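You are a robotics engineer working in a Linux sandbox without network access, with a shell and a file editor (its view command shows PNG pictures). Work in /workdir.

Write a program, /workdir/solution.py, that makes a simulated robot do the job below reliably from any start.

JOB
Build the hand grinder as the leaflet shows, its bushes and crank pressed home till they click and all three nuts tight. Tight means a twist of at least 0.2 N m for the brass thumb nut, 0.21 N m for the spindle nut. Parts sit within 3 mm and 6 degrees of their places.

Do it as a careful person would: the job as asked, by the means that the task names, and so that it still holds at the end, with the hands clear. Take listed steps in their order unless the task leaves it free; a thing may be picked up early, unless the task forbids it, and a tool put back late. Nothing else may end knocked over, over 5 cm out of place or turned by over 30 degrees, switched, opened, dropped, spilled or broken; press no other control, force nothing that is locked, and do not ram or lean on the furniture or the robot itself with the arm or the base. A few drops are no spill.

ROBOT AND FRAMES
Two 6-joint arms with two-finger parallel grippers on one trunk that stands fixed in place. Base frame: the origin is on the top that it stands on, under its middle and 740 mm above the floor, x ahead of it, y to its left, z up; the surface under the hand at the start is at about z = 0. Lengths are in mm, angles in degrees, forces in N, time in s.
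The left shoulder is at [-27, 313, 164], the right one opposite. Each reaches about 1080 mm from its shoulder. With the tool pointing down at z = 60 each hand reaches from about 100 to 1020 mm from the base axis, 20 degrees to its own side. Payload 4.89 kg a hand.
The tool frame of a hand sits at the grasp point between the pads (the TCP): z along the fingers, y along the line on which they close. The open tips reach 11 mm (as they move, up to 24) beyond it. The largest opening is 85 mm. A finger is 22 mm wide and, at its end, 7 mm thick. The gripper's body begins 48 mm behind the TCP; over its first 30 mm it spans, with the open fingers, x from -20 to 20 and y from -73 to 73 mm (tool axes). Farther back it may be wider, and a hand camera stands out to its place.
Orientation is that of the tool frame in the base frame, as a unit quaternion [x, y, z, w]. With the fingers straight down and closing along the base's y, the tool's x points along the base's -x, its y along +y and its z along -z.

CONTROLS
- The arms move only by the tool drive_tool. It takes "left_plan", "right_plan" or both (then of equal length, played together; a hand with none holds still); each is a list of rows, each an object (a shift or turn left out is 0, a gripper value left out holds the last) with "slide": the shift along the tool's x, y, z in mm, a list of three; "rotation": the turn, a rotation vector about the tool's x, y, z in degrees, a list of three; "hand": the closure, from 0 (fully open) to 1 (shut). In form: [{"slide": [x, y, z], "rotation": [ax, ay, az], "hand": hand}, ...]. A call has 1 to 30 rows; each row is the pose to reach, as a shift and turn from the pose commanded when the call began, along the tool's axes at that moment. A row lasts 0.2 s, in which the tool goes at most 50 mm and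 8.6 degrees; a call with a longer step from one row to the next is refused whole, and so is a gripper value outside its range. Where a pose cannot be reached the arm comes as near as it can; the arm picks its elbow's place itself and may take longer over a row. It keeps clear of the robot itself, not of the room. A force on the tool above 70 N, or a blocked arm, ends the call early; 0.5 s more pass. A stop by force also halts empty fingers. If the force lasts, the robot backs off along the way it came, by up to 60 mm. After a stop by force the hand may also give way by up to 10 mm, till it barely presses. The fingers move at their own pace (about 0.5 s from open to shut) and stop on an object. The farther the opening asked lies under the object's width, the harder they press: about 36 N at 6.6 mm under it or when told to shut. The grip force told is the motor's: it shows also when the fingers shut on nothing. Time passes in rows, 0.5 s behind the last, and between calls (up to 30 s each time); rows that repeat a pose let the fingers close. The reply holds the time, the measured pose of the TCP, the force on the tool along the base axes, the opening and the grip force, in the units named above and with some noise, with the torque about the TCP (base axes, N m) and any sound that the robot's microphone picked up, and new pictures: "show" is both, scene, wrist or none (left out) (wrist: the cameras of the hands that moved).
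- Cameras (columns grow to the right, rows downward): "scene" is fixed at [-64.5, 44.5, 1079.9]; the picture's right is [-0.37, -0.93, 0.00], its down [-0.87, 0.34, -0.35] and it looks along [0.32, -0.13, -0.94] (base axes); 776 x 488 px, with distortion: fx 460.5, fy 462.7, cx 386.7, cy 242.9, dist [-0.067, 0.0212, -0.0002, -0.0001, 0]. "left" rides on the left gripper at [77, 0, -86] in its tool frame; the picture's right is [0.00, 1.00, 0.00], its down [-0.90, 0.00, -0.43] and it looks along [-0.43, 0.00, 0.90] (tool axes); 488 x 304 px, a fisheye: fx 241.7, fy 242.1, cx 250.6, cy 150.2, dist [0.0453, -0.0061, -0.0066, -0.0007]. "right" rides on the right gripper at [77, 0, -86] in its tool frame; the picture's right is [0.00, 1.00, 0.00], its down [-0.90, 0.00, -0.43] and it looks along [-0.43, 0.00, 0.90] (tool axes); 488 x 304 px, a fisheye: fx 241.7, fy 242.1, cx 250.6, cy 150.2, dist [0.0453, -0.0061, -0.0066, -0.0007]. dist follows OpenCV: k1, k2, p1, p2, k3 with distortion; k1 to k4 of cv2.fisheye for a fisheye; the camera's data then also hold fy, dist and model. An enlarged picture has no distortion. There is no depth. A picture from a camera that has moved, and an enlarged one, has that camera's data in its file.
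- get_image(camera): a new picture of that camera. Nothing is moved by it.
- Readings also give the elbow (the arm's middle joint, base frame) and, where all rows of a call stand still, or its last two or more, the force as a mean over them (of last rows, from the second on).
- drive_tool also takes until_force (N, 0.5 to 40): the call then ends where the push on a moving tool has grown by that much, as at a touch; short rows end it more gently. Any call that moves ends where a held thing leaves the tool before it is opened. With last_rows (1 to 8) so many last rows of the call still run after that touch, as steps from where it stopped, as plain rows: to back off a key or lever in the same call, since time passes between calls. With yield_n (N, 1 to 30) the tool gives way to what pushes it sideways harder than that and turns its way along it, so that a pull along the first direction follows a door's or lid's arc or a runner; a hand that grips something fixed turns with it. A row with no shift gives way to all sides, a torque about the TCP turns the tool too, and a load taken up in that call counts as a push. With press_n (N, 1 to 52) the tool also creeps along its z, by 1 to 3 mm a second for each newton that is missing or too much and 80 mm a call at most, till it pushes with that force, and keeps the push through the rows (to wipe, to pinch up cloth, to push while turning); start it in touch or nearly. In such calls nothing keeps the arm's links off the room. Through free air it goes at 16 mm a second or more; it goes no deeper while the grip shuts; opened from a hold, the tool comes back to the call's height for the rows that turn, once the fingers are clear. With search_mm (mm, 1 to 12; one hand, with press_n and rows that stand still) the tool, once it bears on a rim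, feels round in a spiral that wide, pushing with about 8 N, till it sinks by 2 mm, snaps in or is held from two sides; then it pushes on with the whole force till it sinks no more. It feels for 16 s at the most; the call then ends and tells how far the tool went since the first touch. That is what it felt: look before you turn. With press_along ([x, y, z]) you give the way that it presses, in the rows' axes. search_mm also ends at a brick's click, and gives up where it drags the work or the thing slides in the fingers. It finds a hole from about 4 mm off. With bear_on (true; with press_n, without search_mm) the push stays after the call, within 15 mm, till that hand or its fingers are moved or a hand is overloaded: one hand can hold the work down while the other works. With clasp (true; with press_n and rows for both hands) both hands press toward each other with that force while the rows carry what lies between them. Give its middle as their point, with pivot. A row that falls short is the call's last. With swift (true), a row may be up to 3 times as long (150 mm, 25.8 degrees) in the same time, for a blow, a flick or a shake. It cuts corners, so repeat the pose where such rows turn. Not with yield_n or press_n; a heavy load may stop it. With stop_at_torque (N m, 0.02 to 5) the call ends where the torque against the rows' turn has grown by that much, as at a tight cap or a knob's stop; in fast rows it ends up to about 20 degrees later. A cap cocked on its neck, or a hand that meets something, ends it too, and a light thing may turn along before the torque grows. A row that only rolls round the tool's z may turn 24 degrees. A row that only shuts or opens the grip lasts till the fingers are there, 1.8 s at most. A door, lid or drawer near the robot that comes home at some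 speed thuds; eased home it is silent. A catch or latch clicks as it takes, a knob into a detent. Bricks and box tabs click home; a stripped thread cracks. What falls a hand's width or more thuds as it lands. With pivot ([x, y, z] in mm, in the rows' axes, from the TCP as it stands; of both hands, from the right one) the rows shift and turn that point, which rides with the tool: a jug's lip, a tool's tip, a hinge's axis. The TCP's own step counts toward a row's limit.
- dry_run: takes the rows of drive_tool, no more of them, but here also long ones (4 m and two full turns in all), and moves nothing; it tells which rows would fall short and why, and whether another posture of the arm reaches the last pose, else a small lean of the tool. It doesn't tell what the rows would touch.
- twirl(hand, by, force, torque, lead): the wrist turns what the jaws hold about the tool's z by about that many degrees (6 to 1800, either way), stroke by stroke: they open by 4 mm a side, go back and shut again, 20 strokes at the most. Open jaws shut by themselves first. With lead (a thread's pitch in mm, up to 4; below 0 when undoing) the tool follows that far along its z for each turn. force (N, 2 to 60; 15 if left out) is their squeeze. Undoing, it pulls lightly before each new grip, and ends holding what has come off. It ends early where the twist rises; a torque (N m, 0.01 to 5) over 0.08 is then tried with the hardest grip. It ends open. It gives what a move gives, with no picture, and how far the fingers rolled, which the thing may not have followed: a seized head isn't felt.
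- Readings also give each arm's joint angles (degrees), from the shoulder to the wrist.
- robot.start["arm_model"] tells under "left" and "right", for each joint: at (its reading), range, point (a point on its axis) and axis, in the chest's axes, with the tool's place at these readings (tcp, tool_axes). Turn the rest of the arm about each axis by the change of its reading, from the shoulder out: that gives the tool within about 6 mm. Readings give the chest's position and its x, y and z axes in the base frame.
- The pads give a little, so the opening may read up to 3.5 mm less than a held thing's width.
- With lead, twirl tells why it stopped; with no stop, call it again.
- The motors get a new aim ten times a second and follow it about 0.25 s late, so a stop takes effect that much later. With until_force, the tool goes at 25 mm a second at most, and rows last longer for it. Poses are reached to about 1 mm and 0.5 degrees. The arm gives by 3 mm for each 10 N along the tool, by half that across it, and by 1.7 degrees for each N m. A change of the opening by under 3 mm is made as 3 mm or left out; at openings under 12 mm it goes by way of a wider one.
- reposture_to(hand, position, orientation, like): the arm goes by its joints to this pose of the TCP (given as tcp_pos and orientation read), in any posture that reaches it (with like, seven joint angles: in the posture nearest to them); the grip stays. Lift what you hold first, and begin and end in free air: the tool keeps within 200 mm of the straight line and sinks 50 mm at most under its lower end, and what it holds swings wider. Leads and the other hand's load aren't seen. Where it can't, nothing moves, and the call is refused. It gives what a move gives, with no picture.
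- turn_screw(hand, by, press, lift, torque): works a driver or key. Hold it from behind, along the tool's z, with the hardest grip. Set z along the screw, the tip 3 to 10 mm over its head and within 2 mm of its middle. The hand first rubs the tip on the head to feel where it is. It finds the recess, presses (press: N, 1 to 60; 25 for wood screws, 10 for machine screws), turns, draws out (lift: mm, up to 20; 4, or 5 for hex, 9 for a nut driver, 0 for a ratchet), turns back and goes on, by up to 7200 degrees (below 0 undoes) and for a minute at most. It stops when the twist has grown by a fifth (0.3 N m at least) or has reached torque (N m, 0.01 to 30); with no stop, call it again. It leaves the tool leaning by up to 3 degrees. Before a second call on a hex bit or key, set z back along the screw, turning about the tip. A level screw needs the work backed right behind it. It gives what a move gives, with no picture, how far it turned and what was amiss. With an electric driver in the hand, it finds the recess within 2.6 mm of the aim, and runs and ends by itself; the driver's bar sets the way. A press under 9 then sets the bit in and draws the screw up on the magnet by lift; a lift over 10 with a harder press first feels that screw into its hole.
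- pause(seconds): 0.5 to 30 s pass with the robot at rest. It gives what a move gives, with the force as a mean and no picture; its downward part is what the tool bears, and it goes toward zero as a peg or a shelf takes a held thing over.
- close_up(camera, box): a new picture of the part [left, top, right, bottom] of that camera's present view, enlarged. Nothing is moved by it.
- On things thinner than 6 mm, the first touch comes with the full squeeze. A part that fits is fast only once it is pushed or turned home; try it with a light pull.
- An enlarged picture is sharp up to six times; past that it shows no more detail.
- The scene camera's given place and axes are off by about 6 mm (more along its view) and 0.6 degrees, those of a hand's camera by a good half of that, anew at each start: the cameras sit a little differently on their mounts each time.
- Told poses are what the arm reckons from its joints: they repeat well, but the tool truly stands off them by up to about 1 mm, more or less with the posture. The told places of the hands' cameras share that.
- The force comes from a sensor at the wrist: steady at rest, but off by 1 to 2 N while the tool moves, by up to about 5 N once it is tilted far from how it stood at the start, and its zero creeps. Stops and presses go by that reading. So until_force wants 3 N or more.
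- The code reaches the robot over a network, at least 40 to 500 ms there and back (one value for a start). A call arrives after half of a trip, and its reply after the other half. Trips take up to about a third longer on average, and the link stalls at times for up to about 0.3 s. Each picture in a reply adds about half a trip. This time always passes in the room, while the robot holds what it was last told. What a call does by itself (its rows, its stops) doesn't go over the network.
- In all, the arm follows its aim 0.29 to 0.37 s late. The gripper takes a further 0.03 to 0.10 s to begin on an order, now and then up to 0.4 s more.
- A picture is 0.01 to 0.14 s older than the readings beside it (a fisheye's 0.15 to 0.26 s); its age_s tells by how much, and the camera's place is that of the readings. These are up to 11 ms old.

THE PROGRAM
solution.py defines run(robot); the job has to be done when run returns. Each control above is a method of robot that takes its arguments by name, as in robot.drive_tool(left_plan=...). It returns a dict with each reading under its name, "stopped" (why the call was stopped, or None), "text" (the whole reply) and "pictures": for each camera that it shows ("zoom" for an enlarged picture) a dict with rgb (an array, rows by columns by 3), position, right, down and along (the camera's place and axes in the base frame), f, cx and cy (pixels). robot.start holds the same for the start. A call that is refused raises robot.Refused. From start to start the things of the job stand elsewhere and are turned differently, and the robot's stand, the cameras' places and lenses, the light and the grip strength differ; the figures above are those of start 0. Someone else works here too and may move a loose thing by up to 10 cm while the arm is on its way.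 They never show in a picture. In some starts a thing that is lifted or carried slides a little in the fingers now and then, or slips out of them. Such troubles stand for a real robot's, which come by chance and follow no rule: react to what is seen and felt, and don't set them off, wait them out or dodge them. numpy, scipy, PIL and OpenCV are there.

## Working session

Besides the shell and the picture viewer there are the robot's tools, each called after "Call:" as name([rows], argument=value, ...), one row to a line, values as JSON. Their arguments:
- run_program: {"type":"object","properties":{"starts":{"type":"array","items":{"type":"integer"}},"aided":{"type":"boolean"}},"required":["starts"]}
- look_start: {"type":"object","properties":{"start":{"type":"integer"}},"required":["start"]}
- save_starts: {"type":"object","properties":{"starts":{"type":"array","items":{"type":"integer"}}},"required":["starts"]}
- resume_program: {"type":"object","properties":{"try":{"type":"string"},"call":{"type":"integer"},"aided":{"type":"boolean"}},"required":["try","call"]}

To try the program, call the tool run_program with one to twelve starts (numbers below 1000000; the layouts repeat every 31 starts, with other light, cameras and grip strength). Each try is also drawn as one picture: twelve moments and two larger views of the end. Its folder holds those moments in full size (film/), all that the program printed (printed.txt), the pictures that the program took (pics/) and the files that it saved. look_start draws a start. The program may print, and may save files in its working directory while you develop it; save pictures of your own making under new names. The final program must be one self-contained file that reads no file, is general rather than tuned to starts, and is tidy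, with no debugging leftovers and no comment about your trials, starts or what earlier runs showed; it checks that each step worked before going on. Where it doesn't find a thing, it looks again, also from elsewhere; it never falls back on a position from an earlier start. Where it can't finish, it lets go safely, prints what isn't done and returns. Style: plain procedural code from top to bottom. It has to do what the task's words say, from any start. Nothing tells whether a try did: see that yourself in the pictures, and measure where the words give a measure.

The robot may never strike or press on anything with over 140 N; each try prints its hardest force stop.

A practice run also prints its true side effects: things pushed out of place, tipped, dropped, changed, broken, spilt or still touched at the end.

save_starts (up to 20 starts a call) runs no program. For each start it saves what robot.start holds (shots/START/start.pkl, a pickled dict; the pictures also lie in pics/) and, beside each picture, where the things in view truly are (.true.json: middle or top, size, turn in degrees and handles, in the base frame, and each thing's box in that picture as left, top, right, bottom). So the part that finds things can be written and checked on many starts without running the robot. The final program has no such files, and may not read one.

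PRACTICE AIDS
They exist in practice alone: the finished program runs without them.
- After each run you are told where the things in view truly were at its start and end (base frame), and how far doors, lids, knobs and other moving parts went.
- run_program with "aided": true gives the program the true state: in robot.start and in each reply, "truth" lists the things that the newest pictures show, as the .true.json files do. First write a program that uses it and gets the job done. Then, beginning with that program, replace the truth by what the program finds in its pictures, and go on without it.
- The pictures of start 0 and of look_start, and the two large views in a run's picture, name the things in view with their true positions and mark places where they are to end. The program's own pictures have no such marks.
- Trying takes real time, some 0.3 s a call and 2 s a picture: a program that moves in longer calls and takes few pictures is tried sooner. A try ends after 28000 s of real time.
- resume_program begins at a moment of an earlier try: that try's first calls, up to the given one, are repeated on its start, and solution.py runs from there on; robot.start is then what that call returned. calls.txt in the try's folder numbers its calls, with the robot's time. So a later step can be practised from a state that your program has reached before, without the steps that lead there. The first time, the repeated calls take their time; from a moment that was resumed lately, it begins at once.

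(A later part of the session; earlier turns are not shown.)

```bash
cd /workdir; cat src/30_fit.py src/40_move.py
```

```text
# ------------------------------------------------------------------ fitting shapes to pictures
# A view is an undistorted picture with its camera's pose and the hand that is in it.


def project(view, points):
    local = apply(inverse(view["pose"]), points)
    return local[:, :2] / np.maximum(local[:, 2:], 1.0) * view["f"] + view["centre"]


def on_level(view, pixels, z):
    """Where the rays through these pixels meet the level plane at height z."""
    rays = np.c_[(np.atleast_2d(pixels) - view["centre"]) / view["f"], np.ones(len(np.atleast_2d(pixels)))]
    rays = rays @ view["pose"][:3, :3].T
    eye = view["pose"][:3, 3]
    return eye + rays * ((z - eye[2]) / np.minimum(rays[:, 2], -0.05))[:, None]


def in_sight(view, points, blockers):
    """Which points lie inside the picture and behind none of the (shape, pose) blockers."""
    pixels = project(view, points)
    seen = np.all((pixels > 4) & (pixels < np.array(view["smooth"].shape[1::-1]) - 5), axis=1)
    for shape, pose in list(blockers) + view["blockers"]:
        back = inverse(pose)
        seen[seen] = ~hidden(shape, apply(back, points[seen]), apply(back, view["pose"][:3, 3]))
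    return seen


def edges(view, shape, pose, others=()):
    """The points of a shape's edges that the view shows, and their tangents, in the shape's frame."""
    eye = apply(inverse(pose), view["pose"][:3, 3])
    step = 3.0 * size(eye) / view["f"]
    points, tangents, probes = [], [], []
    for prism in shape:
        ring, along = tooth_outline(prism) if prism["teeth"] else outline(prism, step)
        facing = prism["high"] if eye[2] > prism["high"] else prism["low"]
        for z in (facing,) if prism["teeth"] or prism["colour"] == "bore" else (prism["low"], prism["high"]):
            points.append(at_height(ring, z))
            tangents.append(at_height(along, 0))
            probes.append(points[-1] + (0, 0, (0.9 if z == prism["high"] else -0.9) * (prism["colour"] == "bore")))
        if prism["teeth"] or prism["colour"] == "bore":
            continue
        to_eye = eye[:2] - prism["at"]
        if prism["corner"] == 0:
            feet = prism["half"] * np.array([(1, 1), (1, -1), (-1, 1), (-1, -1)])
        elif prism["corner"] == prism["half"].max() < size(to_eye):
            angle = np.arctan2(to_eye[1], to_eye[0]) + np.arccos(prism["corner"] / size(to_eye)) * np.array([-1, 1])
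            feet = prism["corner"] * np.c_[np.cos(angle), np.sin(angle)]
        else:
            continue
        count = int(min(40, (prism["high"] - prism["low"]) * size(to_eye) / size(eye) / step))
        for z in prism["low"] + (np.arange(count) + 0.5) / max(count, 1) * (prism["high"] - prism["low"]):
            points.append(at_height(feet + prism["at"], z))
            tangents.append(np.tile([0.0, 0.0, 1.0], (len(feet), 1)))
            probes.append(points[-1])
    seen = in_sight(view, apply(pose, np.vstack(probes)), [(shape, pose)] + list(others))
    return np.vstack(points)[seen], np.vstack(tangents)[seen]


def pixels_and_normals(view, points, tangents):
    pixels = project(view, points)
    along = project(view, points + 0.2 * tangents) - pixels
    along /= np.maximum(np.hypot(along[:, 0], along[:, 1]), 1e-9)[:, None]
    return pixels, np.c_[-along[:, 1], along[:, 0]]


def sample(image, pixels):
    pixels = pixels.astype(np.float32)
    return cv2.remap(image, pixels[..., 0], pixels[..., 1], cv2.INTER_LINEAR, borderMode=cv2.BORDER_REPLICATE)


def contrast(view, pixels, normals, reach):
    """How sharply the colour changes across each edge point, at offsets of -reach..reach pixels."""
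    offsets = np.arange(-reach - 0.5, reach + 1.0)
    profile = sample(view["smooth"], pixels[:, None] + offsets[None, :, None] * normals[:, None])
    return np.linalg.norm(np.diff(profile, axis=1), axis=2) / (profile.mean((1, 2))[:, None] + 30)


def nearest_edges(view, pixels, normals, spread):
    """For each edge point the offset of the likeliest edge in the picture, and the trust in it."""
    reach = int(2.5 * spread) + 2
    slope = contrast(view, pixels, normals, reach)
    before, middle, after = slope[:, :-2], slope[:, 1:-1], slope[:, 2:]
    offset = np.arange(1 - reach, reach) + 0.5 * (after - before) / np.maximum(2 * middle - before - after, 1e-6)
    offset = np.clip(offset, -reach, reach)
    trust = middle ** 2 / (middle ** 2 + view["faint"] ** 2) * np.exp(-0.5 * (offset / spread) ** 2)
    trust[(middle < before) | (middle < after)] = 0
    best = (np.arange(len(pixels)), trust.argmax(1))
    return offset[best], trust[best]


def support(view, shape, pose, others=()):
    """The share of the shape's visible edges that the picture bears out."""
    points, tangents = edges(view, shape, pose, others)
    if len(points) < 12:
        return 0.0
    pixels, normals = pixels_and_normals(view, apply(pose, points), tangents @ pose[:3, :3].T)
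    spread = np.hypot(1.0, 0.3 * view["f"] / size(pose[:3, 3] - view["pose"][:3, 3]))
    return float(nearest_edges(view, pixels, normals, spread)[1].mean())


def slide_to_edges(view, shape, pose, axes, reach, others=()):
    """Tries all shifts of up to reach along two axes and gives the pose whose edges agree best."""
    points, tangents = edges(view, shape, pose, others)
    if len(points) < 12:
        return pose
    keep = slice(None, None, 1 + len(points) // 400)
    points, tangents = apply(pose, points[keep]), tangents[keep] @ pose[:3, :3].T
    pixels, normals = pixels_and_normals(view, points, tangents)
    rates = np.array([((project(view, points + axis) - pixels) * normals).sum(1) for axis in axes])
    span = int(reach * np.hypot(*rates).max()) + 2
    slope = contrast(view, pixels, normals, span)
    slope = slope ** 2 / (slope ** 2 + 4 * view["faint"] ** 2)
    steps = np.linspace(-reach, reach, 2 * min(span, 40) + 1)
    shifts = np.array([(a, b) for a in steps for b in steps if np.hypot(a, b) <= reach])
    columns = np.clip(np.rint(shifts @ rates).astype(int) + span, 0, 2 * span)
    return frame(shifts[slope[np.arange(len(points)), columns].mean(1).argmax()] @ np.array(axes)) @ pose


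def fit(views, shape, pose, give, axes=None, others=(), reach=1.3):
    """Draws a shape onto the edges within reach in the views; give is its freedom along and about the axes."""
    axes = np.eye(3) if axes is None else axes
    middle = np.mean([np.r_[p["at"], (p["low"] + p["high"]) / 2] for p in shape], axis=0)
    widest = np.clip(reach * views[0]["f"] / size(apply(pose, middle) - views[0]["pose"][:3, 3]), 3, 9)
    moved = np.zeros(6)
    for round_, spread in enumerate([*np.geomspace(widest, 1, 3 + int(widest / 2)), 1, 1]):
        if round_ % 3 == 0:
            shown = [(view, *edges(view, shape, pose, others)) for view in views]
        centre = apply(pose, middle)
        normal_matrix = np.diag(1.0 / np.maximum(give, 1e-4) ** 2)
        pull = -normal_matrix @ moved
        for view, points, tangents in shown:
            if len(points) < 6:
                continue
            points = apply(pose, points)
            pixels, normals = pixels_and_normals(view, points, tangents @ pose[:3, :3].T)
            offset, trust = nearest_edges(view, pixels, normals, spread)
            rate = np.array([((project(view, points + 0.1 * axis) - pixels) * normals).sum(1) * 10
                             for axis in axes.T]).T
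            rate = np.c_[rate, np.cross((points - centre) @ axes, rate) * np.pi / 180]
            error = np.hypot(0.8, 0.15 * view["f"] / size(centre - view["pose"][:3, 3]))
            trust *= 25 / (trust.sum() + 40) / error ** 2
            normal_matrix += rate.T @ (rate * trust[:, None])
            pull += rate.T @ (offset * trust)
        change = np.linalg.solve(normal_matrix, pull)
        moved += change
        pose = frame(centre + axes @ change[:3], axes @ change[3:]) @ frame(-centre) @ pose
    return pose



# ------------------------------------------------------------------ keeping clear
# A thing is a dict with a name, a shape and a pose. A load is a thing and its pose in the tool frame.

ARMS = {}
THINGS = []
MAST = {"name": "mast", "pose": np.eye(4),
        "shape": [rod(46, 0, 60, "grey", -5), bar(100, 28, 60, 120, "grey", -50), bar(70, 34, 120, 900, "grey", -85)]}
FEET = {"name": "feet", "pose": np.eye(4), "shape": [rod(76, 0, 110, "grey", *foot(hand)[:2]) for hand in SIDE]}
AMPLE = 30.0


class Trouble(Exception):
    """A step can't be done."""


class Slipped(Exception):
    """A part has left the fingers."""


@lru_cache(maxsize=None)
def hand_skin(gap):
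    return np.vstack([skin(hand_shape(gap)[2:], 5), skin(hand_shape(gap)[:2] + WRIST_SHAPE, 11)])


@lru_cache(maxsize=None)
def part_skin(name):
    return skin(SHAPES[name], 5)


def bulk(thing):
    """The middle and the radius of a ball round a thing."""
    if "ball" not in thing:
        low = np.min([np.r_[p["at"] - p["half"], p["low"]] for p in thing["shape"]], axis=0)
        high = np.max([np.r_[p["at"] + p["half"], p["high"]] for p in thing["shape"]], axis=0)
        thing["ball"] = (low + high) / 2, size(high - low) / 2
    return apply(thing["pose"], thing["ball"][0]), thing["ball"][1]


def room_at(points, radii, things):
    """The least distance between balls and things, up to AMPLE."""
    least, radii = AMPLE, np.broadcast_to(radii, len(points))
    low, high = points.min(0) - radii.max() - AMPLE, points.max(0) + radii.max() + AMPLE
    for thing in things:
        middle, radius = bulk(thing)
        if size(np.clip(middle, low, high) - middle) < radius:
            near = ((points - middle) ** 2).sum(1) < (radius + radii + least) ** 2
            if near.any():
                local = apply(inverse(thing["pose"]), points[near])
                least = min(least, (distance(thing["shape"], local) - radii[near]).min())
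    return least


def named(name):
    return [thing for thing in THINGS if thing["name"] == name]


def standing(*but):
    """The things that no hand holds, without these."""
    left_out = list(but) + [arm["load"][0] for arm in ARMS.values() if arm["load"]]
    return [thing for thing in THINGS if not any(thing is other for other in left_out)]


def hand_points(tool, gap, load=None):
    points = hand_skin(round(gap))
    return apply(tool, np.vstack([points, apply(load[1], part_skin(load[0]["name"]))]) if load else points)


def lowest(tool, gap, load=None):
    return hand_points(tool, gap, load)[:, 2].min()


def arm_balls(hand, tool):
    """An arm with its hand as balls."""
    round_hand = np.c_[apply(tool, [(0, 0, -10), (0, 0, -90), (60, 0, -100), (0, 0, -150)]), [60, 75, 45, 45]]
    return np.vstack([links(hand, posture(hand, tool)), round_hand])


def swings_freely(hand, swing):
    """Whether the shoulder's housing passes all things as the arm swings there, or at least comes no nearer."""
    angles = np.radians(np.linspace(posture(hand, ARMS[hand]["aim"])[0], swing, 40) - 90 * SIDE[hand])
    middles = foot(hand) + at_height(HOUSING_ASIDE * np.c_[np.cos(angles), np.sin(angles)], SHOULDER)
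    least = room_at(middles, HOUSING, standing())
    return least > 0 or least > room_at(middles[:1], HOUSING, standing()) - 1


def arm_room(hand, tool, other=None):
    """How far an arm keeps from its limits, itself, the other arm and the things; below 0 it can't go there."""
    stance = posture(hand, tool)
    lift, bend, tip, stretch = joints(stance)
    spare = min(160 - abs(stance[0]), 90 + lift, 105 - lift, 157.5 - bend, tip + 60, 265 - tip,
                65 - abs(stance[4]), 168 - abs(stance[5]))
    least = min(stance[1] - 110, 2 * (808 - stretch), 3 * spare)
    if least < 0:
        return least
    if not swings_freely(hand, stance[0]):
        return -np.inf
    balls, points = links(hand, stance), apply(tool, hand_skin(60)[::12])
    mine = np.vstack([balls, np.c_[points, np.zeros(len(points))]])
    others = arm_balls(OTHER[hand], ARMS[OTHER[hand]]["aim"] if other is None else other)
    return min(least, (cdist(points, balls[:23, :3]) - balls[:23, 3]).min() - 12,
               (cdist(mine[:, :3], others[:, :3]) - others[:, 3] - mine[:, 3:]).min() - 20,
               room_at(mine[4:, :3], mine[4:, 3], [MAST, *named("wall")]), (balls[10:, 2] - balls[10:, 3]).min() - 15,
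               room_at(balls[4:, :3], balls[4:, 3], standing()) - 3)


# ------------------------------------------------------------------ moving
# An arm's "aim" is the pose last commanded and its "tool" the pose last measured.


def take_readings(reply):
    for hand, arm in ARMS.items():
        if hand + "_tcp_pos" in reply:
            turn = Rotation.from_quat(reply[hand + "_orientation"]).as_rotvec(degrees=True)
            arm.update(tool=frame(reply[hand + "_tcp_pos"], turn), gap=reply[hand + "_finger_gap"],
                       grip=reply[hand + "_grip_force"], twist=reply[hand + "_ft_torque"][2])
            if arm["load"]:
                arm["load"][0]["pose"] = arm["tool"] @ arm["load"][1]
    return reply


def rows_to(hand, poses):
    """The rows that lead through these poses; their turns run on past half a circle."""
    rows, last = [], np.zeros(3)
    for step in inverse(ARMS[hand]["aim"]) @ np.array(poses):
        turn = turn_of(step)
        last = min((turn, turn * (1 - 360 / max(size(turn), 1e-6))), key=lambda either: size(either - last))
        rows.append({"slide": step[:3, 3].tolist(), "rotation": last.tolist()})
    return rows


def drive(robot, hand, rows, **options):
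    """Plays rows and keeps track of the aim, which is drawn toward the measured pose."""
    arm = ARMS[hand]
    reply = take_readings(robot.drive_tool(**{hand + "_plan": rows}, **options))
    slide = rows[-1].get("slide", (0, 0, 0))
    aim = arm["aim"] @ frame(slide, rows[-1].get("rotation", (0, 0, 0)))
    shift, turn = arm["tool"][:3, 3] - aim[:3, 3], turn_of(arm["tool"] @ inverse(aim))
    trust = 0.2 if size(slide[:2]) > 10 else 0.0
    arm["aim"] = frame(turn=turn * np.where(np.abs(turn) > 0.6, 1, trust)) @ aim
    arm["aim"][:3, 3] = aim[:3, 3] + shift * np.where(np.abs(shift) > 1.1, 1, trust)
    if arm["load"] and arm["gap"] < 3:
        raise Slipped
    return reply


def apart(a, b):
    """The distance and the angle between two poses."""
    cosine = (np.trace(a[:3, :3].T @ b[:3, :3]) - 1) / 2
    return size(b[:3, 3] - a[:3, 3]), float(np.degrees(np.arccos(np.clip(cosine, -1, 1))))


def line(start, goal, step=40.0):
    """Poses on the straight way to a goal."""
    far, angle = apart(start, goal)
    count = max(1, int(np.ceil(max(far / step, angle / 7.5))))
    move = inverse(start) @ goal
    return [start @ frame(move[:3, 3] * k / count, turn_of(move) * k / count) for k in range(1, count + 1)]


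def sweep(hand, start, goal, step):
    """Poses on the way that changes the arm's posture evenly."""
    first, last = posture(hand, start), posture(hand, goal)
    shares = np.linspace(0, 1, 13)
    poses = [tool_of(hand, first + (last - first) * share) for share in shares]
    rows = np.cumsum([0] + [max(np.divide(apart(a, b), (step, 7.3))) + 1e-6 for a, b in zip(poses, poses[1:])])
    shares = np.interp(np.linspace(0, rows[-1], int(rows[-1]) + 2)[1:], rows, shares)
    return [tool_of(hand, first + (last - first) * share) for share in shares]


def route(hand, start, goal, gap, load=None):
    """A clear way to the goal, or None. A load is kept low, an empty hand above all that the bench may hold."""
    things, step = standing(*named("wall")) + [MAST, FEET], 26 if load else 44
    limit = min(arm_room(hand, start), max(arm_room(hand, goal), -10), 0) - 1
    sagging = load and (load[0], inverse(start) @ raised(start, -8) @ load[1])

    def clear(tool, margin, *loads):
        return (all(room_at(hand_points(tool, gap, held), 0, things) >= margin for held in loads)
                and arm_room(hand, tool) >= limit)

    def lifted(poses):
        lows = np.array([lowest(tool, gap, load) for tool in poses])
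        gone = np.cumsum([0] + [size(b[:2, 3] - a[:2, 3]) for a, b in zip(poses, poses[1:])])
        ramp = np.minimum(lows[0] + 0.8 * gone, lows[-1] + 0.8 * (gone[-1] - gone))
        heights = np.full(len(lows), 22.0) if load else np.maximum(lows, np.minimum(ramp, 135))
        heights[[0, -1]] = lows[[0, -1]]
        for k, tool in enumerate(poses):
            while not clear(raised(tool, heights[k] - lows[k]), 8, load, *[sagging] * bool(load)):
                heights[k] += 8 + heights[k] / 12
                if heights[k] > 520:
                    return None
        heights = maximum_filter1d(heights, 3)
        poses = [raised(tool, rise) for tool, rise in zip(poses, heights - lows)]
        for end, above in ((start, poses[0]), (goal, poses[-1])):
            margin = min(room_at(hand_points(end, gap), 0, things), 8) - 1.5
            if not all(clear(tool, margin, None) for tool in line(end, above, 12)):
                return None
        if min(arm_room(hand, tool) for tool in poses) >= limit:
            return (heights + 30).sum(), [start] + poses + [goal]

    ends, aside, ways = (posture(hand, start), posture(hand, goal)), np.cross(UP, goal[:3, 3] - start[:3, 3]), []
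    halfway = tool_of(hand, sum(ends) / 2)
    bent = [[frame(bend * aside / max(size(aside), 200)) @ halfway] for bend in (0, 80, -80, 170, -170)]
    drawn_in = [[tool_of(hand, np.array([end[0], reach, 610, *end[3:5] * bool(load), end[5]])) for end in ends]
                for reach in (420, 280)]
    for stops in bent + drawn_in:
        if ways and (not load or size(aside) < 120 or len(stops) > 1):
            break
        way = lifted([start] + [tool for a, b in zip([start] + stops, stops + [goal]) for tool in sweep(hand, a, b, step)])
        ways += [way] * bool(way)
    poses = min(ways, key=lambda way: way[0])[1] if ways else []
    return [tool for a, b in zip(poses, poses[1:]) if sum(apart(a, b)) > 0.01 for tool in line(a, b, step + 3)] or poses[-1:] or None


def reachable(robot, hand, poses):
    """Asks the robot whether the arm can follow these poses."""
    poses = poses[::-1][::1 + len(poses) // 30][::-1]
    try:
        return "fall short" not in robot.dry_run(**{hand + "_plan": rows_to(hand, poses)})["text"]
    except robot.Refused:
        return True


def follow(robot, hand, poses, **options):
    """Moves through the poses and comes to rest; gives the reason if the robot stopped short."""
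    while poses:
        rows = rows_to(hand, poses[:22])
        poses = poses[22:]
        stopped = drive(robot, hand, rows + rows[-1:] * (not poses), **options)["stopped"]
        if stopped or poses and apart(ARMS[hand]["aim"], poses[0])[0] > 49.5:
            return stopped or "fell short"
    return None


def go_straight(robot, hand, goal, step=40.0, **options):
    return follow(robot, hand, line(ARMS[hand]["aim"], goal, step), **options)


def travel(robot, hand, goal):
    """Goes to the goal by a clear way; tells whether the tool got there."""
    arm = ARMS[hand]
    poses = route(hand, arm["aim"], goal, arm["gap"], arm["load"])
    if poses is None or not reachable(robot, hand, poses) or follow(robot, hand, poses):
        return False
    if 1.2 < max(apart(arm["tool"], goal)) < 25:
        go_straight(robot, hand, goal)
    return max(apart(arm["tool"], goal)) < 3


def set_gap(robot, hand, gap, rows=2):
    return drive(robot, hand, [{"hand": float(np.clip(1 - gap / 85.4, 0, 1))}] * rows)


def parking(hand, spots):
    """Resting poses for an arm while the other works at these spots, the best first."""
    columns = np.vstack([np.linspace((*spot[:2], 100), (*spot[:2], 450), 5) for spot in spots])
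    columns = np.vstack([columns, (columns + foot(OTHER[hand])) / 2 + (0, 0, 350)])
    tools = [tool_of(hand, np.array([SIDE[hand] * swing, reach, 610, 0, 0, 0]))
             for swing, reach in ((-35, 280), (-10, 280), (15, 280), (45, 360), (80, 420), (115, 420))]
    if lowest(ARMS[hand]["aim"], 85) > 150:
        tools.append(ARMS[hand]["aim"])

    def merit(tool):
        balls = arm_balls(hand, tool)
        return min((cdist(columns, balls[:, :3]) - balls[:, 3]).min(), 190) - effort(hand, tool) / 2

    return sorted((tool for tool in tools if arm_room(hand, tool) > 0), key=merit, reverse=True) or [ARMS[hand]["aim"]]


def make_way(robot, hand, spots):
    """Gets the other arm out of the way of this hand's work at these spots."""
    other = OTHER[hand]
    for tool in parking(other, spots):
        if max(apart(tool, ARMS[other]["aim"])) < 5 or travel(robot, other, tool):
            return


# ------------------------------------------------------------------ looking


def body(hand, tool, other):
    """The robot as the balls that may block a hand's view."""
    mast = [(-5, 0, 20, 50)] + [(-60, 0, z, 70) for z in range(80, 700, 70)]
    return np.vstack([links(hand, posture(hand, tool))[:-6], arm_balls(OTHER[hand], other), mast])


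def look(robot, hand, spot=None, radius=0.0):
    """An enlarged picture of a ball round a spot, or of all before the fingers."""
    arm = ARMS[hand]
    lens, pose = arm["lens"], arm["tool"] @ arm["mount"]
    middle, half = np.array([lens["cx"], 152.0]), 152.0
    if spot is not None:
        ray = apply(inverse(pose), spot)
        off_axis = np.arctan2(size(ray[:2]), ray[2])
        middle = (lens["cx"], lens["cy"]) + lens["f"] * off_axis * ray[:2] / max(size(ray[:2]), 1e-6)
        half = np.clip(lens["f"] * np.arctan2(radius, size(ray)), 41, 152)
    middle = np.clip(middle, half, np.array(lens["rgb"].shape[1::-1]) - half)
    box = [int(round(edge)) for edge in (*(middle - half), *(middle + half))]
    picture = robot.close_up(camera=hand, box=box)["pictures"]["zoom"]
    return {"rgb": picture["rgb"], "smooth": cv2.GaussianBlur(picture["rgb"].astype(np.float32), (0, 0), 0.8),
            "pose": pose, "f": picture["f"], "centre": np.array([picture["cx"], picture["cy"]]), "faint": 0.035,
            "hand": hand, "tool": arm["tool"], "blockers": [(hand_shape(arm["gap"]), arm["tool"])],
            "balls": body(hand, arm["tool"], ARMS[OTHER[hand]]["tool"]), "slack": arm["slack"]}


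def viewpoint(spot, far, yaw, slant, above=0.0):
    """The tool pose whose camera sees a spot from so far, slanted from the vertical, so many degrees above its axis."""
    tool = pointing_down((0, 0, 0), yaw, 25.5 + above - slant)
    camera = tool @ CAMERA_MOUNT
    ray = camera[:3, :3] @ (0, -np.sin(np.radians(above)), np.cos(np.radians(above)))
    return frame(np.asarray(spot) - far * ray - camera[:3, 3]) @ tool


def effort(hand, tool):
    """About how many rows it takes the arm to get to a pose."""
    change = posture(hand, tool) - posture(hand, ARMS[hand]["aim"])
    return size(change / (5, 45, 45, 8, 8, 8))


def go_to_one(robot, hand, tools):
    """Goes to the first of these poses that has room and can be reached."""
    arm = ARMS[hand]
    clear = (tool for tool in tools if arm_room(hand, tool) > 8 and lowest(tool, arm["gap"], arm["load"]) > 15
             and room_at(hand_points(tool, arm["gap"], arm["load"]), 0, standing()) > 12)
    return any(travel(robot, hand, tool) for tool in islice(clear, 6))


def wake(robot):
    """Starts afresh from what the robot tells at the start."""
    THINGS.clear()
    for hand in SIDE:
        ARMS[hand] = {"mount": CAMERA_MOUNT, "lens": robot.start["pictures"][hand], "load": None, "slack": 4.0}
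    take_readings(robot.start)
    for arm in ARMS.values():
        arm["aim"] = arm["tool"]
```

```bash
cd /workdir; cat src/50_measure.py src/52_find.py src/54_room.py
```

```text
# ------------------------------------------------------------------ measuring


def new_thing(name, pose, shape=None):
    return {"name": name, "pose": pose, "shape": [dict(prism) for prism in shape or SHAPES[name]]}


def neighbours(thing):
    """The shapes and poses of the things that may hide this one."""
    middle, radius = bulk(thing)
    return [(other["shape"], other["pose"]) for other in THINGS if other is not thing and other["name"] in SHAPES
            and size(bulk(other)[0] - middle) < radius + bulk(other)[1] + 40]


def read_teeth(views, thing, others):
    """Turns each wheel of a thing so that its teeth lie on those in the views."""
    for prism in thing["shape"]:
        if not prism["teeth"]:
            continue
        turns = np.linspace(0, 360 / prism["teeth"], 36, endpoint=False)
        scores = np.zeros(len(turns))
        ring, along = (at_height(xy, z) for xy, z in zip(tooth_outline(prism), (prism["high"], 0)))
        for view in views:
            seen = in_sight(view, apply(thing["pose"], ring), [(thing["shape"], thing["pose"])] + others)
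            for k, turn in enumerate(turns if seen.sum() > 20 else ()):
                pose = thing["pose"] @ frame((*prism["at"], 0), (0, 0, turn)) @ frame((*-prism["at"], 0))
                pixels, normals = pixels_and_normals(view, apply(pose, ring[seen]), along[seen] @ pose[:3, :3].T)
                slope = contrast(view, pixels, normals, 1).mean(1)
                scores[k] += (slope / (slope + 2 * view["faint"])).sum()
        prism["phase"] += turns[(2 * scores + np.roll(scores, 1) + np.roll(scores, -1)).argmax()]


def measure(views, thing, reach, give):
    """Puts a thing where the views show it, at most reach away; gives how well they bear it out."""
    others, shape = neighbours(thing), thing["shape"]
    if reach:
        thing["pose"] = slide_to_edges(views[0], shape, thing["pose"], np.eye(3)[:2], reach, others)
    for _ in range(2 if any(prism["teeth"] for prism in shape) else 1):
        read_teeth(views, thing, others)
        thing["pose"] = fit(views, shape, thing["pose"], np.array(give), others=others)
    each = [fit([view], shape, thing["pose"], np.array([0.7, 0.7, 0.7, 0, 0, 0]), others=others) for view in views]
    return min(support(view, shape, pose, others) for view, pose in zip(views, each))


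def calibrate(robot, hand, thing):
    """Finds how the camera sits on a hand, from views of one thing from all round."""
    arm, views = ARMS[hand], []
    middle, radius = bulk(thing)
    middle = middle * (1, 1, 0.4)
    swing = posture(hand, pointing_down(middle, 0))[0]
    turns = (-135, -80, -25, 30, 85, 140)
    if posture(hand, arm["tool"])[5] * SIDE[hand] > 0:
        turns = turns[::-1]
    for turn, above in zip(turns, (22, 4, 22, 4, 22, 4)):
        tools = [viewpoint(middle, far, swing + turn + more, 25.5 + above - pitch, above)
                 for pitch in (0, 15, -15, 30) for far in (140 + radius, 220 + radius) for more in (0, -20, 20)]
        if go_to_one(robot, hand, tools):
            views.append(look(robot, hand, middle, radius))
    matches, others, shape = [], neighbours(thing), thing["shape"]
    for view in views:
        pose = slide_to_edges(view, shape, thing["pose"], np.eye(3)[:2], 14, others)
        pose = fit([view], shape, pose, np.array([5, 5, 5, 1, 1, 3]), others=others, reach=3)
        if support(view, shape, pose, others) > 0.3:
            points, tangents = edges(view, shape, pose, others)
            pixels, normals = pixels_and_normals(view, apply(pose, points), tangents @ pose[:3, :3].T)
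            offset, trust = nearest_edges(view, pixels, normals, 1.0)
            matches.append((view, points, pixels + offset[:, None] * normals, normals * np.sqrt(trust)[:, None]))
    if len(matches) < 3:
        return False

    def misfit(x):
        pose, mount = frame((*x[6:8], 0)) @ thing["pose"] @ frame(turn=(0, 0, x[8])), CAMERA_MOUNT @ frame(x[:3], x[3:6])
        errors = [((project({**view, "pose": view["tool"] @ mount}, apply(pose, points)) - pixels) * normals).sum(1)
                  for view, points, pixels, normals in matches]
        return np.concatenate(errors + [x / (1.5, 1.5, 2.5, 0.2, 0.2, 0.2, 9, 9, 9)])

    best = least_squares(misfit, np.zeros(9), loss="soft_l1")
    if np.median(np.abs(best.fun)) > 1.0:
        return False
    arm.update(mount=CAMERA_MOUNT @ frame(best.x[:3], best.x[3:6]), slack=1.5)
    thing["pose"] = frame((*best.x[6:8], 0)) @ thing["pose"] @ frame(turn=(0, 0, best.x[8]))
    return True


# ------------------------------------------------------------------ telling things by colour and outline
# Hues are log ratios of red to green and of green to blue, taken against those of the bench.

HUES = {"wood": (0, 0), "brown": (0.17, 0.03), "grey": (-0.13, -0.21), "green": (-0.55, 0.02), "orange": (0.27, 0.33),
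        "yellow": (0.03, 0.55), "pink": (0.2, -0.24), "red": (0.7, -0.1), "blue": (-0.5, -0.6)}
LABELS = ["hidden", "shade", *HUES, "dark", "pale"]
PASSES_FOR = {
    "grey": {"grey": 1, "dark": 1, "pale": 1, "shade": 0}, "dark": {"dark": 1, "grey": 0.7, "shade": 0.2},
    "pale": {"pale": 1, "grey": 0.9}, "green": {"green": 1, "dark": 0}, "orange": {"orange": 1, "brown": 0.1, "red": 0.3, "yellow": 0.1},
    "yellow": {"yellow": 1, "orange": 0.2, "wood": -0.6}, "pink": {"pink": 1, "red": 0.3, "pale": 0.3, "brown": 0},
    "red": {"red": 1, "orange": 0.3, "pink": 0.3, "brown": 0}, "wood": {"wood": 0.4, "brown": 0.5, "orange": 0.4},
}
WORTH = {colour: np.float32([{"hidden": 0, "wood": -1, "brown": -1, **passes}.get(label, -0.4) for label in LABELS])
         for colour, passes in PASSES_FOR.items()}
MAIN_COLOUR = {"bed": "green", "bridge": "green", "stone": "pink", "crank": "red", "drive gear": "yellow",
               "thumb nut": "yellow", "bush": "orange"}
# The ways a part can rest: its tilt, and its turn about its own axis before that.
RESTS = {
    "bed": [(0, 0)], "bush": [(0, 0), (76, 0), (180, 0)], "pinion": [(0, 0), (98, 0)],
    "double gear": [(0, 0), (32, 0), (90, 0), (125, 0)], "drive gear": [(0, 0), (47, 0), (90, 0), (120, 0)],
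    "pillar": [(0, 0), (90, 0)], "bridge": [(0, 0), (90, 90)], "flange": [(0, 0), (90, 0)],
    "thumb nut": [(0, 0), (90, 0), (180, 0)], "stone": [(0, 0), (90, 0)], "spindle nut": [(0, 0), (90, 0), (180, 0)],
    "tool rest": [(0, 0), (80, 0), (84, 90), (180, 0)],
    "crank": [(0, 0), (23, 0), (90, 87), (90, -87), (141, 180)],
}
ROUND = ("bush", "pinion", "double gear", "drive gear", "pillar", "flange", "thumb nut", "stone", "spindle nut")
RACK_TOP = 22.0


@lru_cache(maxsize=None)
def corners(half_x, half_y, corner, low, high):
    angles = (np.arange(16) + 0.5) * np.pi / 8
    out = np.c_[np.cos(angles), np.sin(angles)]
    ring = np.sign(out) * (half_x - corner, half_y - corner) + 1.01 * corner * out
    return np.vstack([at_height(ring, low), at_height(ring, high)])


def patches(view, shape, pose):
    """The colour and the outline in the picture of each prism of a shape, the farthest first."""
    local = inverse(view["pose"]) @ pose
    height = inverse(local)[2, 3]
    found = []
    for prism in sorted(solids(shape), key=lambda prism: -abs(prism["low"] + prism["high"] - 2 * height)):
        points = apply(local, corners(*prism["half"], prism["corner"], prism["low"], prism["high"]) + (*prism["at"], 0))
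        if points[:, 2].max() > 5:
            pixels = points[:, :2] / np.maximum(points[:, 2:], 5) * view["f"] + view["centre"]
            found.append((prism["colour"], cv2.convexHull(pixels.astype(np.float32))[:, 0]))
    return found


def fill(image, polygon, value, rim=0):
    polygon = np.rint(polygon * 8).astype(np.int32)
    cv2.fillConvexPoly(image, polygon, value, cv2.LINE_8, 3)
    if rim:
        cv2.polylines(image, [polygon], True, value, 2 * rim, cv2.LINE_8, 3)
    return image


def own_body(view):
    """Where the robot itself is in a view."""
    mask = np.zeros(view["rgb"].shape[:2], np.uint8)
    for shape, pose in view["blockers"]:
        for _, polygon in patches(view, shape, pose):
            fill(mask, polygon, 1, int(view["f"] / 40))
    for *middle, radius in view["balls"]:
        if apply(inverse(view["pose"]), middle)[2] > radius + 15:
            rim = middle + (radius + 15) * BALL
            fill(mask, cv2.convexHull(project(view, rim).astype(np.float32))[:, 0], 1)
    return mask > 0


BALL = np.array([(x, y, z) for x in (-1, 0, 1) for y in (-1, 0, 1) for z in (-1, 0, 1) if x or y or z], float)
BALL /= np.linalg.norm(BALL, axis=1)[:, None]


def read_colours(view):
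    """Gives each pixel of a view a label, and tells how much redder than the bench it is."""
    light = np.log(view["smooth"] + 6)
    tone = np.dstack([-np.diff(light, axis=2), light.mean(2)])
    robot, small = own_body(view), tone[2::4, 2::4]
    rows, columns = np.mgrid[2:tone.shape[0]:4, 2:tone.shape[1]:4]
    ahead = on_level(view, np.c_[columns.ravel(), rows.ravel()], 0)[:, 0].reshape(rows.shape)
    bench = np.float32((ahead > -60) & (ahead < 680) & (small[..., 2] > 3.8) & ~robot[2::4, 2::4])[..., None]
    wood = usual = np.float32([0.16, 0.25, 4.9])
    for blur in (0, 0, 0, 18, 14):
        like = bench * np.exp(-((small - wood)[..., :2] ** 2).sum(2, keepdims=True) / 0.07 ** 2)
        wood = whole = ((small * like).sum((0, 1)) + 20 * usual) / (like.sum() + 20)
        if blur:
            wood = ((cv2.GaussianBlur(small * like, (0, 0), blur) + 0.02 * whole)
                    / (cv2.GaussianBlur(like, (0, 0), blur)[..., None] + 0.02))
    view["redness"] = (tone - whole) @ np.float32([1, 0.4, 0])
    tone -= cv2.resize(wood, tone.shape[1::-1])
    hues = np.float32(list(HUES.values()))
    label = (2 + (tone[..., :2] @ hues.T - (hues ** 2).sum(1) / 2).argmax(2)).astype(np.uint8)
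    grey, plain, light = label == LABELS.index("grey"), label <= LABELS.index("brown"), tone[..., 2]
    label[plain & (light < -0.7)] = LABELS.index("shade")
    label[grey & (light < -0.45) | plain & (light < -1.1)] = LABELS.index("dark")
    label[grey & (light > 0.15) | plain & (light > 0.45)] = LABELS.index("pale")
    label[(tone[..., 0] < -0.11) & (tone[..., 1] > 0) & (light > 0.08) & plain] = LABELS.index("yellow")
    view["label"] = label * ~robot
    return view


def explain(views, things):
    """Strikes from the views' labels what these things account for."""
    for view in views:
        for thing in things:
            far = size(bulk(thing)[0] - view["pose"][:3, 3])
            for colour, polygon in patches(view, thing["shape"], thing["pose"]):
                if (polygon.max(0) > 0).all() and (polygon.min(0) < view["left"].shape[::-1]).all():
                    mask = fill(np.zeros_like(view["left"]), polygon, 1, int(view["slack"] * view["f"] / far) + 2) > 0
                    if colour in WORTH:
                        mask &= WORTH[colour][view["left"]] >= 0
                    view["left"][mask] = 0


def unexplained(views, things):
    """Starts each view's labels afresh, without those of these things."""
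    for view in views:
        view["left"] = view["label"].copy()
    explain(views, things)


def likeness(view, shape, pose, shifts, cell):
    """For each shift of a shape, the area that the view bears out less what it denies; and the shape's area there."""
    middle = apply(pose, [*shape[0]["at"], shape[0]["high"]])
    depth = apply(inverse(view["pose"]), middle)[2]
    pixels = project(view, middle + np.vstack([np.zeros(3), np.eye(3)]))
    if depth < 40 or np.abs(pixels[0] - np.array(view["left"].shape[::-1]) / 2).max() > 0.6 * max(view["left"].shape):
        return np.zeros(len(shifts)), 1.0
    parts = patches(view, shape, pose)
    spread = np.vstack([polygon for _, polygon in parts])
    cell *= max(1, np.ptp(spread, axis=0).max() * depth / view["f"] / 110)
    scale = depth / view["f"] / cell
    moves = shifts @ (pixels[1:] - pixels[0]) * scale
    slack = round(view["slack"] / cell)
    margin, low = int(np.abs(moves).max()) + slack + 2, np.floor(spread.min(0) * scale) - 4
    extent = (np.ceil(spread.max(0) * scale) + 5 - low).astype(int)
    colours = list(dict.fromkeys(colour for colour, _ in parts))
    drawn = np.zeros(extent[::-1], np.uint8)
    for colour, polygon in parts:
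        middle = polygon.mean(0)
        inward = 0.5 / np.maximum(np.hypot(*(polygon - middle).T)[:, None], 1e-6)
        fill(drawn, polygon * scale - (polygon - middle) * inward - low, 1 + colours.index(colour))
    rim = (cv2.dilate(drawn, np.ones((7, 7))) > 0) & (cv2.dilate(drawn, np.ones((3, 3))) == 0)
    label = cv2.warpAffine(view["left"], np.c_[np.eye(2) * scale, margin - low], tuple(extent + 2 * margin),
                           flags=cv2.INTER_NEAREST)
    worth = [WORTH[colour] for colour in colours]
    layers = zip(worth + [-np.float32(np.max(worth, axis=0) > 0.6)], [drawn == 1 + k for k in range(len(worth))] + [rim])
    scores = sum(cv2.matchTemplate(values[label], np.float32(mask), cv2.TM_CCORR) for values, mask in layers)
    scores = 0.85 * cv2.dilate(scores, np.ones((2 * slack + 1,) * 2)) + 0.15 * scores
    return sample(scores, (moves + margin)[None])[0] * cell ** 2, np.count_nonzero(drawn) * cell ** 2


@lru_cache(maxsize=None)
def shift_grid(reach, heights, step):
    steps = np.arange(-int(reach / step), int(reach / step) + 1) * step
    return np.array([(x, y, z) for z in heights for x in steps for y in steps if np.hypot(x, y) <= reach])


def compare(views, name, pose, reach, heights=(0,), cell=1.2):
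    """A guess at a part, shifted to where it agrees best with the views, and how sure the best two views make it."""
    shifts = shift_grid(round(reach), heights, cell)
    scores, areas = zip(*[likeness(view, SHAPES[name], pose, shifts, cell) for view in views])
    best = sum(scores).argmax()
    shares = sorted(score[best] / area for score, area in zip(scores, areas) if score.any())
    return {"name": name, "pose": frame(shifts[best]) @ pose, "score": sum(scores)[best],
            "sure": np.mean(shares[-2:] or 0) + min(shares + [0]) / 2}


def turned_to_fit(views, guess, axes, angles, heights=(0,)):
    """Turns a guess about its middle for as long as it gets better."""
    guess = compare(views, guess["name"], guess["pose"], 4, heights)
    for angle in angles:
        middle = apply(guess["pose"], part_skin(guess["name"]).mean(0))
        for axis in axes:
            turns = [frame(middle, side * angle * np.array(axis)) @ frame(-middle) for side in (-1, 1)]
            guess = max([guess] + [compare(views, guess["name"], turn @ guess["pose"], 4, heights) for turn in turns],
                        key=lambda guess: guess["score"])
    return guess


def resting(name, tilt, spin):
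    """The pose of a part that rests on the bench in this way, with its middle over the origin."""
    pose = frame(turn=(0, tilt, 0)) @ frame(turn=(0, 0, spin))
    points = apply(pose, part_skin(name))
    return frame(-np.r_[points[:, :2].mean(0), points[:, 2].min()]) @ pose


@lru_cache(maxsize=None)
def resting_poses(name):
    """All the poses in which a part may rest over the origin, and the height of its middle in each."""
    poses = []
    for tilt, spin in RESTS[name]:
        for yaw in range(0, 360, 360 if name in ROUND and tilt % 180 == 0 else 20):
            poses.append(frame(turn=(0, 0, yaw)) @ resting(name, tilt, spin))
    return [(pose, apply(pose, part_skin(name))[:, 2].mean()) for pose in poses]


@lru_cache(maxsize=None)
def blob_areas(name):
    """The least and the greatest area that a part's blob may have."""
    areas = [cv2.contourArea(cv2.convexHull(np.float32(part_skin(name)[:, axes]))) for axes in ([0, 1], [0, 2], [1, 2])]
    return 0.3 * min(areas), 1.7 * max(areas)


def blobs(views, colour):
    """The patches of a colour in the views, as area, view and middle, the largest first."""
    found = []
    for view in views:
        mask = cv2.morphologyEx(np.uint8(WORTH[colour][view["left"]] > 0.6), cv2.MORPH_CLOSE, np.ones((5, 5)))
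        _, _, stats, middles = cv2.connectedComponentsWithStats(mask)
        pixel = apply(inverse(view["pose"]), on_level(view, middles, 20))[:, 2] / view["f"]
        found += [(area, view, middle) for area, middle in list(zip(stats[:, 4] * pixel ** 2, middles))[1:] if area > 100]
    return sorted(found, key=lambda blob: -blob[0])


def levels(spot):
    """The heights at which a part may rest at a spot."""
    tops = [max(prism["high"] for prism in thing["shape"]) for thing in named("rack") + named("bed")
            if flat_distance(thing["shape"][0], apply(inverse(thing["pose"]), spot)[:2]) < 20]
    return tuple(range(0, int(min(max(tops + [0]), 30)) + 1, 2))


def underside(name, pose):
    return apply(pose, part_skin(name))[:, 2].min()


def grounded(name, pose):
    return raised(pose, -underside(name, pose))


def merit(guess):
    """A guess's score, with a preference for upright parts."""
    return guess["score"] - 0.08 * abs(guess["score"]) * (guess["pose"][2, 2] < 0.99)


def recognise(views, area, view, middle, names):
    """The part, and its pose, that best accounts for a blob."""
    heights = levels(on_level(view, middle, 20)[0])
    guesses = [compare([view], name, frame(on_level(view, middle, height + heights[-1] / 2)[0] * (1, 1, 0)) @ pose,
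                       area ** 0.5 / 4 + 3 + heights[-1] / 4 + 35 * (name == "bed"), heights[::5], 2.4)
               for name in names for pose, height in resting_poses(name)]
    guesses.sort(key=lambda guess: -guess["score"])
    if guesses[0]["sure"] < 0.25:
        return guesses[0]
    upright = [[guess for guess in guesses if guess["name"] == name and guess["pose"][2, 2] > 0.99][:2] for name in names]
    guesses = [compare(views, guess["name"], grounded(guess["name"], guess["pose"]), 14 + heights[-1] / 2, heights, 1.8)
               for guess in sum(upright, guesses[:8])]
    guesses.sort(key=merit, reverse=True)
    return max((turned_to_fit(views, guess, [UP], (10, 5, 2)) for guess in guesses[:3 if guesses[0]["sure"] > 0.2 else 1]),
               key=merit)


def find_parts(views, names, within):
    """The parts of these names that the views' labels still show, at places for which within is true."""
    found = []
    for colour in dict.fromkeys([*MAIN_COLOUR.values(), "grey"]):
        kinds = [name for name in names if MAIN_COLOUR.get(name, "grey") == colour]
        for area, view, middle in blobs(views, colour) if kinds else ():
            fitting = [name for name in kinds if blob_areas(name)[0] < area < blob_areas(name)[1]]
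            around = cv2.getRectSubPix(WORTH[colour][view["left"]], (9 + int(area ** 0.5 / 2),) * 2, tuple(middle))
            if fitting and (around > 0.6).sum() > 12 and within(on_level(view, middle, 20)[0]):
                guess = recognise(views, area, view, middle, fitting)
                thing = {**new_thing(guess["name"], guess["pose"]), "sure": guess["sure"]}
                if guess["sure"] > 0.4 and within(bulk(thing)[0]):
                    found.append(thing)
                    explain(views, [thing])
    return found


# ------------------------------------------------------------------ the bench and what else stands on it

CELL = 4.0
BENCH = np.stack(np.meshgrid(np.arange(-120, 840, CELL), np.arange(-1400, 1400, CELL), [0], indexing="ij"), -1)[:, :, 0]
LEAF = [bar(143, 214, -30, 3, "paper")]
RACK = [bar(124, 35, 0, RACK_TOP, "wood"), bar(105, 5, RACK_TOP, 36, "wood")]


def seen_at(view, image, points):
    """What an image of a view holds at a grid of points; 0 outside it."""
    local = apply(inverse(view["pose"]), points)
    pixels = np.float32(local[..., :2] / np.maximum(local[..., 2:], 0.1) * view["f"] + view["centre"])
    return cv2.remap(image, pixels[..., 0], pixels[..., 1], cv2.INTER_NEAREST)


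def votes(views, points):
    """For each of a grid of points, how many views see wood there and how many something else."""
    labels = np.array([seen_at(view, view["left"], points) for view in views])
    other = (labels > LABELS.index("brown")).sum(0)
    return (labels > 0).sum(0) - other, other


def best_rectangle(evidence, half, yaws):
    """The place on the bench where a rectangle stands out most from its surroundings, and by how much."""
    steps = np.arange(-65, 66) * CELL
    grid, best = np.stack(np.meshgrid(steps, steps, [0], indexing="ij"), -1)[:, :, 0], (-np.inf, None)
    for yaw in yaws:
        outside = flat_distance(bar(*half, 0, 0, "wood"), apply(frame(turn=(0, 0, -yaw)), grid)[..., :2])
        inside, rim = (outside < 0) & (outside > -40), (outside > 2) & (outside < 20)
        scores = cv2.filter2D(np.float32(evidence), -1, inside / inside.sum() - rim / rim.sum(),
                              borderType=cv2.BORDER_CONSTANT)
        if scores.max() > best[0]:
            best = scores.max(), frame(BENCH.reshape(-1, 3)[scores.argmax()], (0, 0, yaw))
    return best


def find_wall(views):
    """How far ahead the bench ends at the wall: the sharpest change of colour that runs all along it."""
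    strip = BENCH[BENCH[:, 0, 0] > 640]
    change, count = 0, 50
    for view in views:
        light = np.log(seen_at(view, view["smooth"], strip) + 20)
        seen = seen_at(view, view["label"], strip) > 0
        seen = seen[2:] & seen[:-2]
        change += (np.minimum(np.linalg.norm(light[2:] - light[:-2], axis=2), 0.4) * seen).sum(1)
        count += seen.sum(1)
    peaks, sizes = find_peaks(change / count, prominence=0.01)
    return strip[1 + peaks[sizes["prominences"].argmax()], 0, 0] if len(peaks) else 690.0


def find_leaflet(views, middle):
    wood, other = votes(views, BENCH)
    behind = (np.abs(BENCH[..., 1] - middle) < 550) & (BENCH[..., 0] > 400)
    covered = np.where(other > 2 * wood, 1, -np.sign(wood)) * behind
    score, pose = best_rectangle(covered, (97, 210), np.arange(-30, 30.1, 1.5))
    return [new_thing("leaflet", pose @ frame((48 * side, 0, 132), (0, 70 * side, 0)), LEAF)
            for side in (-1, 1) if score > 0.6]


def find_racks(views, middle):
    top = BENCH + (0, 0, RACK_TOP)
    plain = [np.isin(seen_at(view, view["label"], top), (1, 2, 3)) for view in views]
    redness = sum(seen_at(view, view["redness"], top) * seen for view, seen in zip(views, plain)) / (sum(plain) + 0.5)
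    redness = np.clip(redness, -0.05, 0.12) * (np.abs(BENCH[..., 1] - middle) < 720) * (np.abs(BENCH[..., 0] - 350) < 310)
    racks = []
    for _ in range(2):
        yaw = heading(best_rectangle(redness, (120, 33), range(0, 180, 6))[1][:2, 0])
        score, pose = best_rectangle(redness, (120, 33), yaw + np.arange(-4, 4.1))
        racks += [new_thing("rack", pose, RACK)] * bool(score > 0.025)
        redness[flat_distance(RACK[0], apply(inverse(pose), BENCH)[..., :2]) < 15] = 0
    return racks


def find_clutter(views, within):
    """Boxes round whatever the views show on the bench that isn't accounted for."""
    grid = BENCH[::2, ::2]
    heights, filled = np.zeros(grid.shape[:2]), within(grid)
    for z in range(4, 280, 12):
        wood, other = votes(views, grid + (0, 0, z))
        filled = filled & (other > 3 * wood) & (other > (z > 100))
        filled = cv2.morphologyEx(np.uint8(filled), cv2.MORPH_OPEN, np.ones((2, 2) if z > 4 else (3, 3))) > 0
        heights[filled] = z + 10
    count, labels = cv2.connectedComponents(np.uint8(heights > 0))
    boxes = []
    for patch in (labels == k for k in range(1, count)):
        middle, sides, yaw = cv2.minAreaRect(np.float32(grid[patch][:, :2] - CELL))
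        box = bar(*np.divide(sides, 2) + 2 * CELL, 0, np.percentile(heights[patch], 85), "paper", corner=min(sides) / 4)
        boxes.append(new_thing("clutter", frame((*middle, 0), (0, 0, yaw)), [box]))
    return boxes
```

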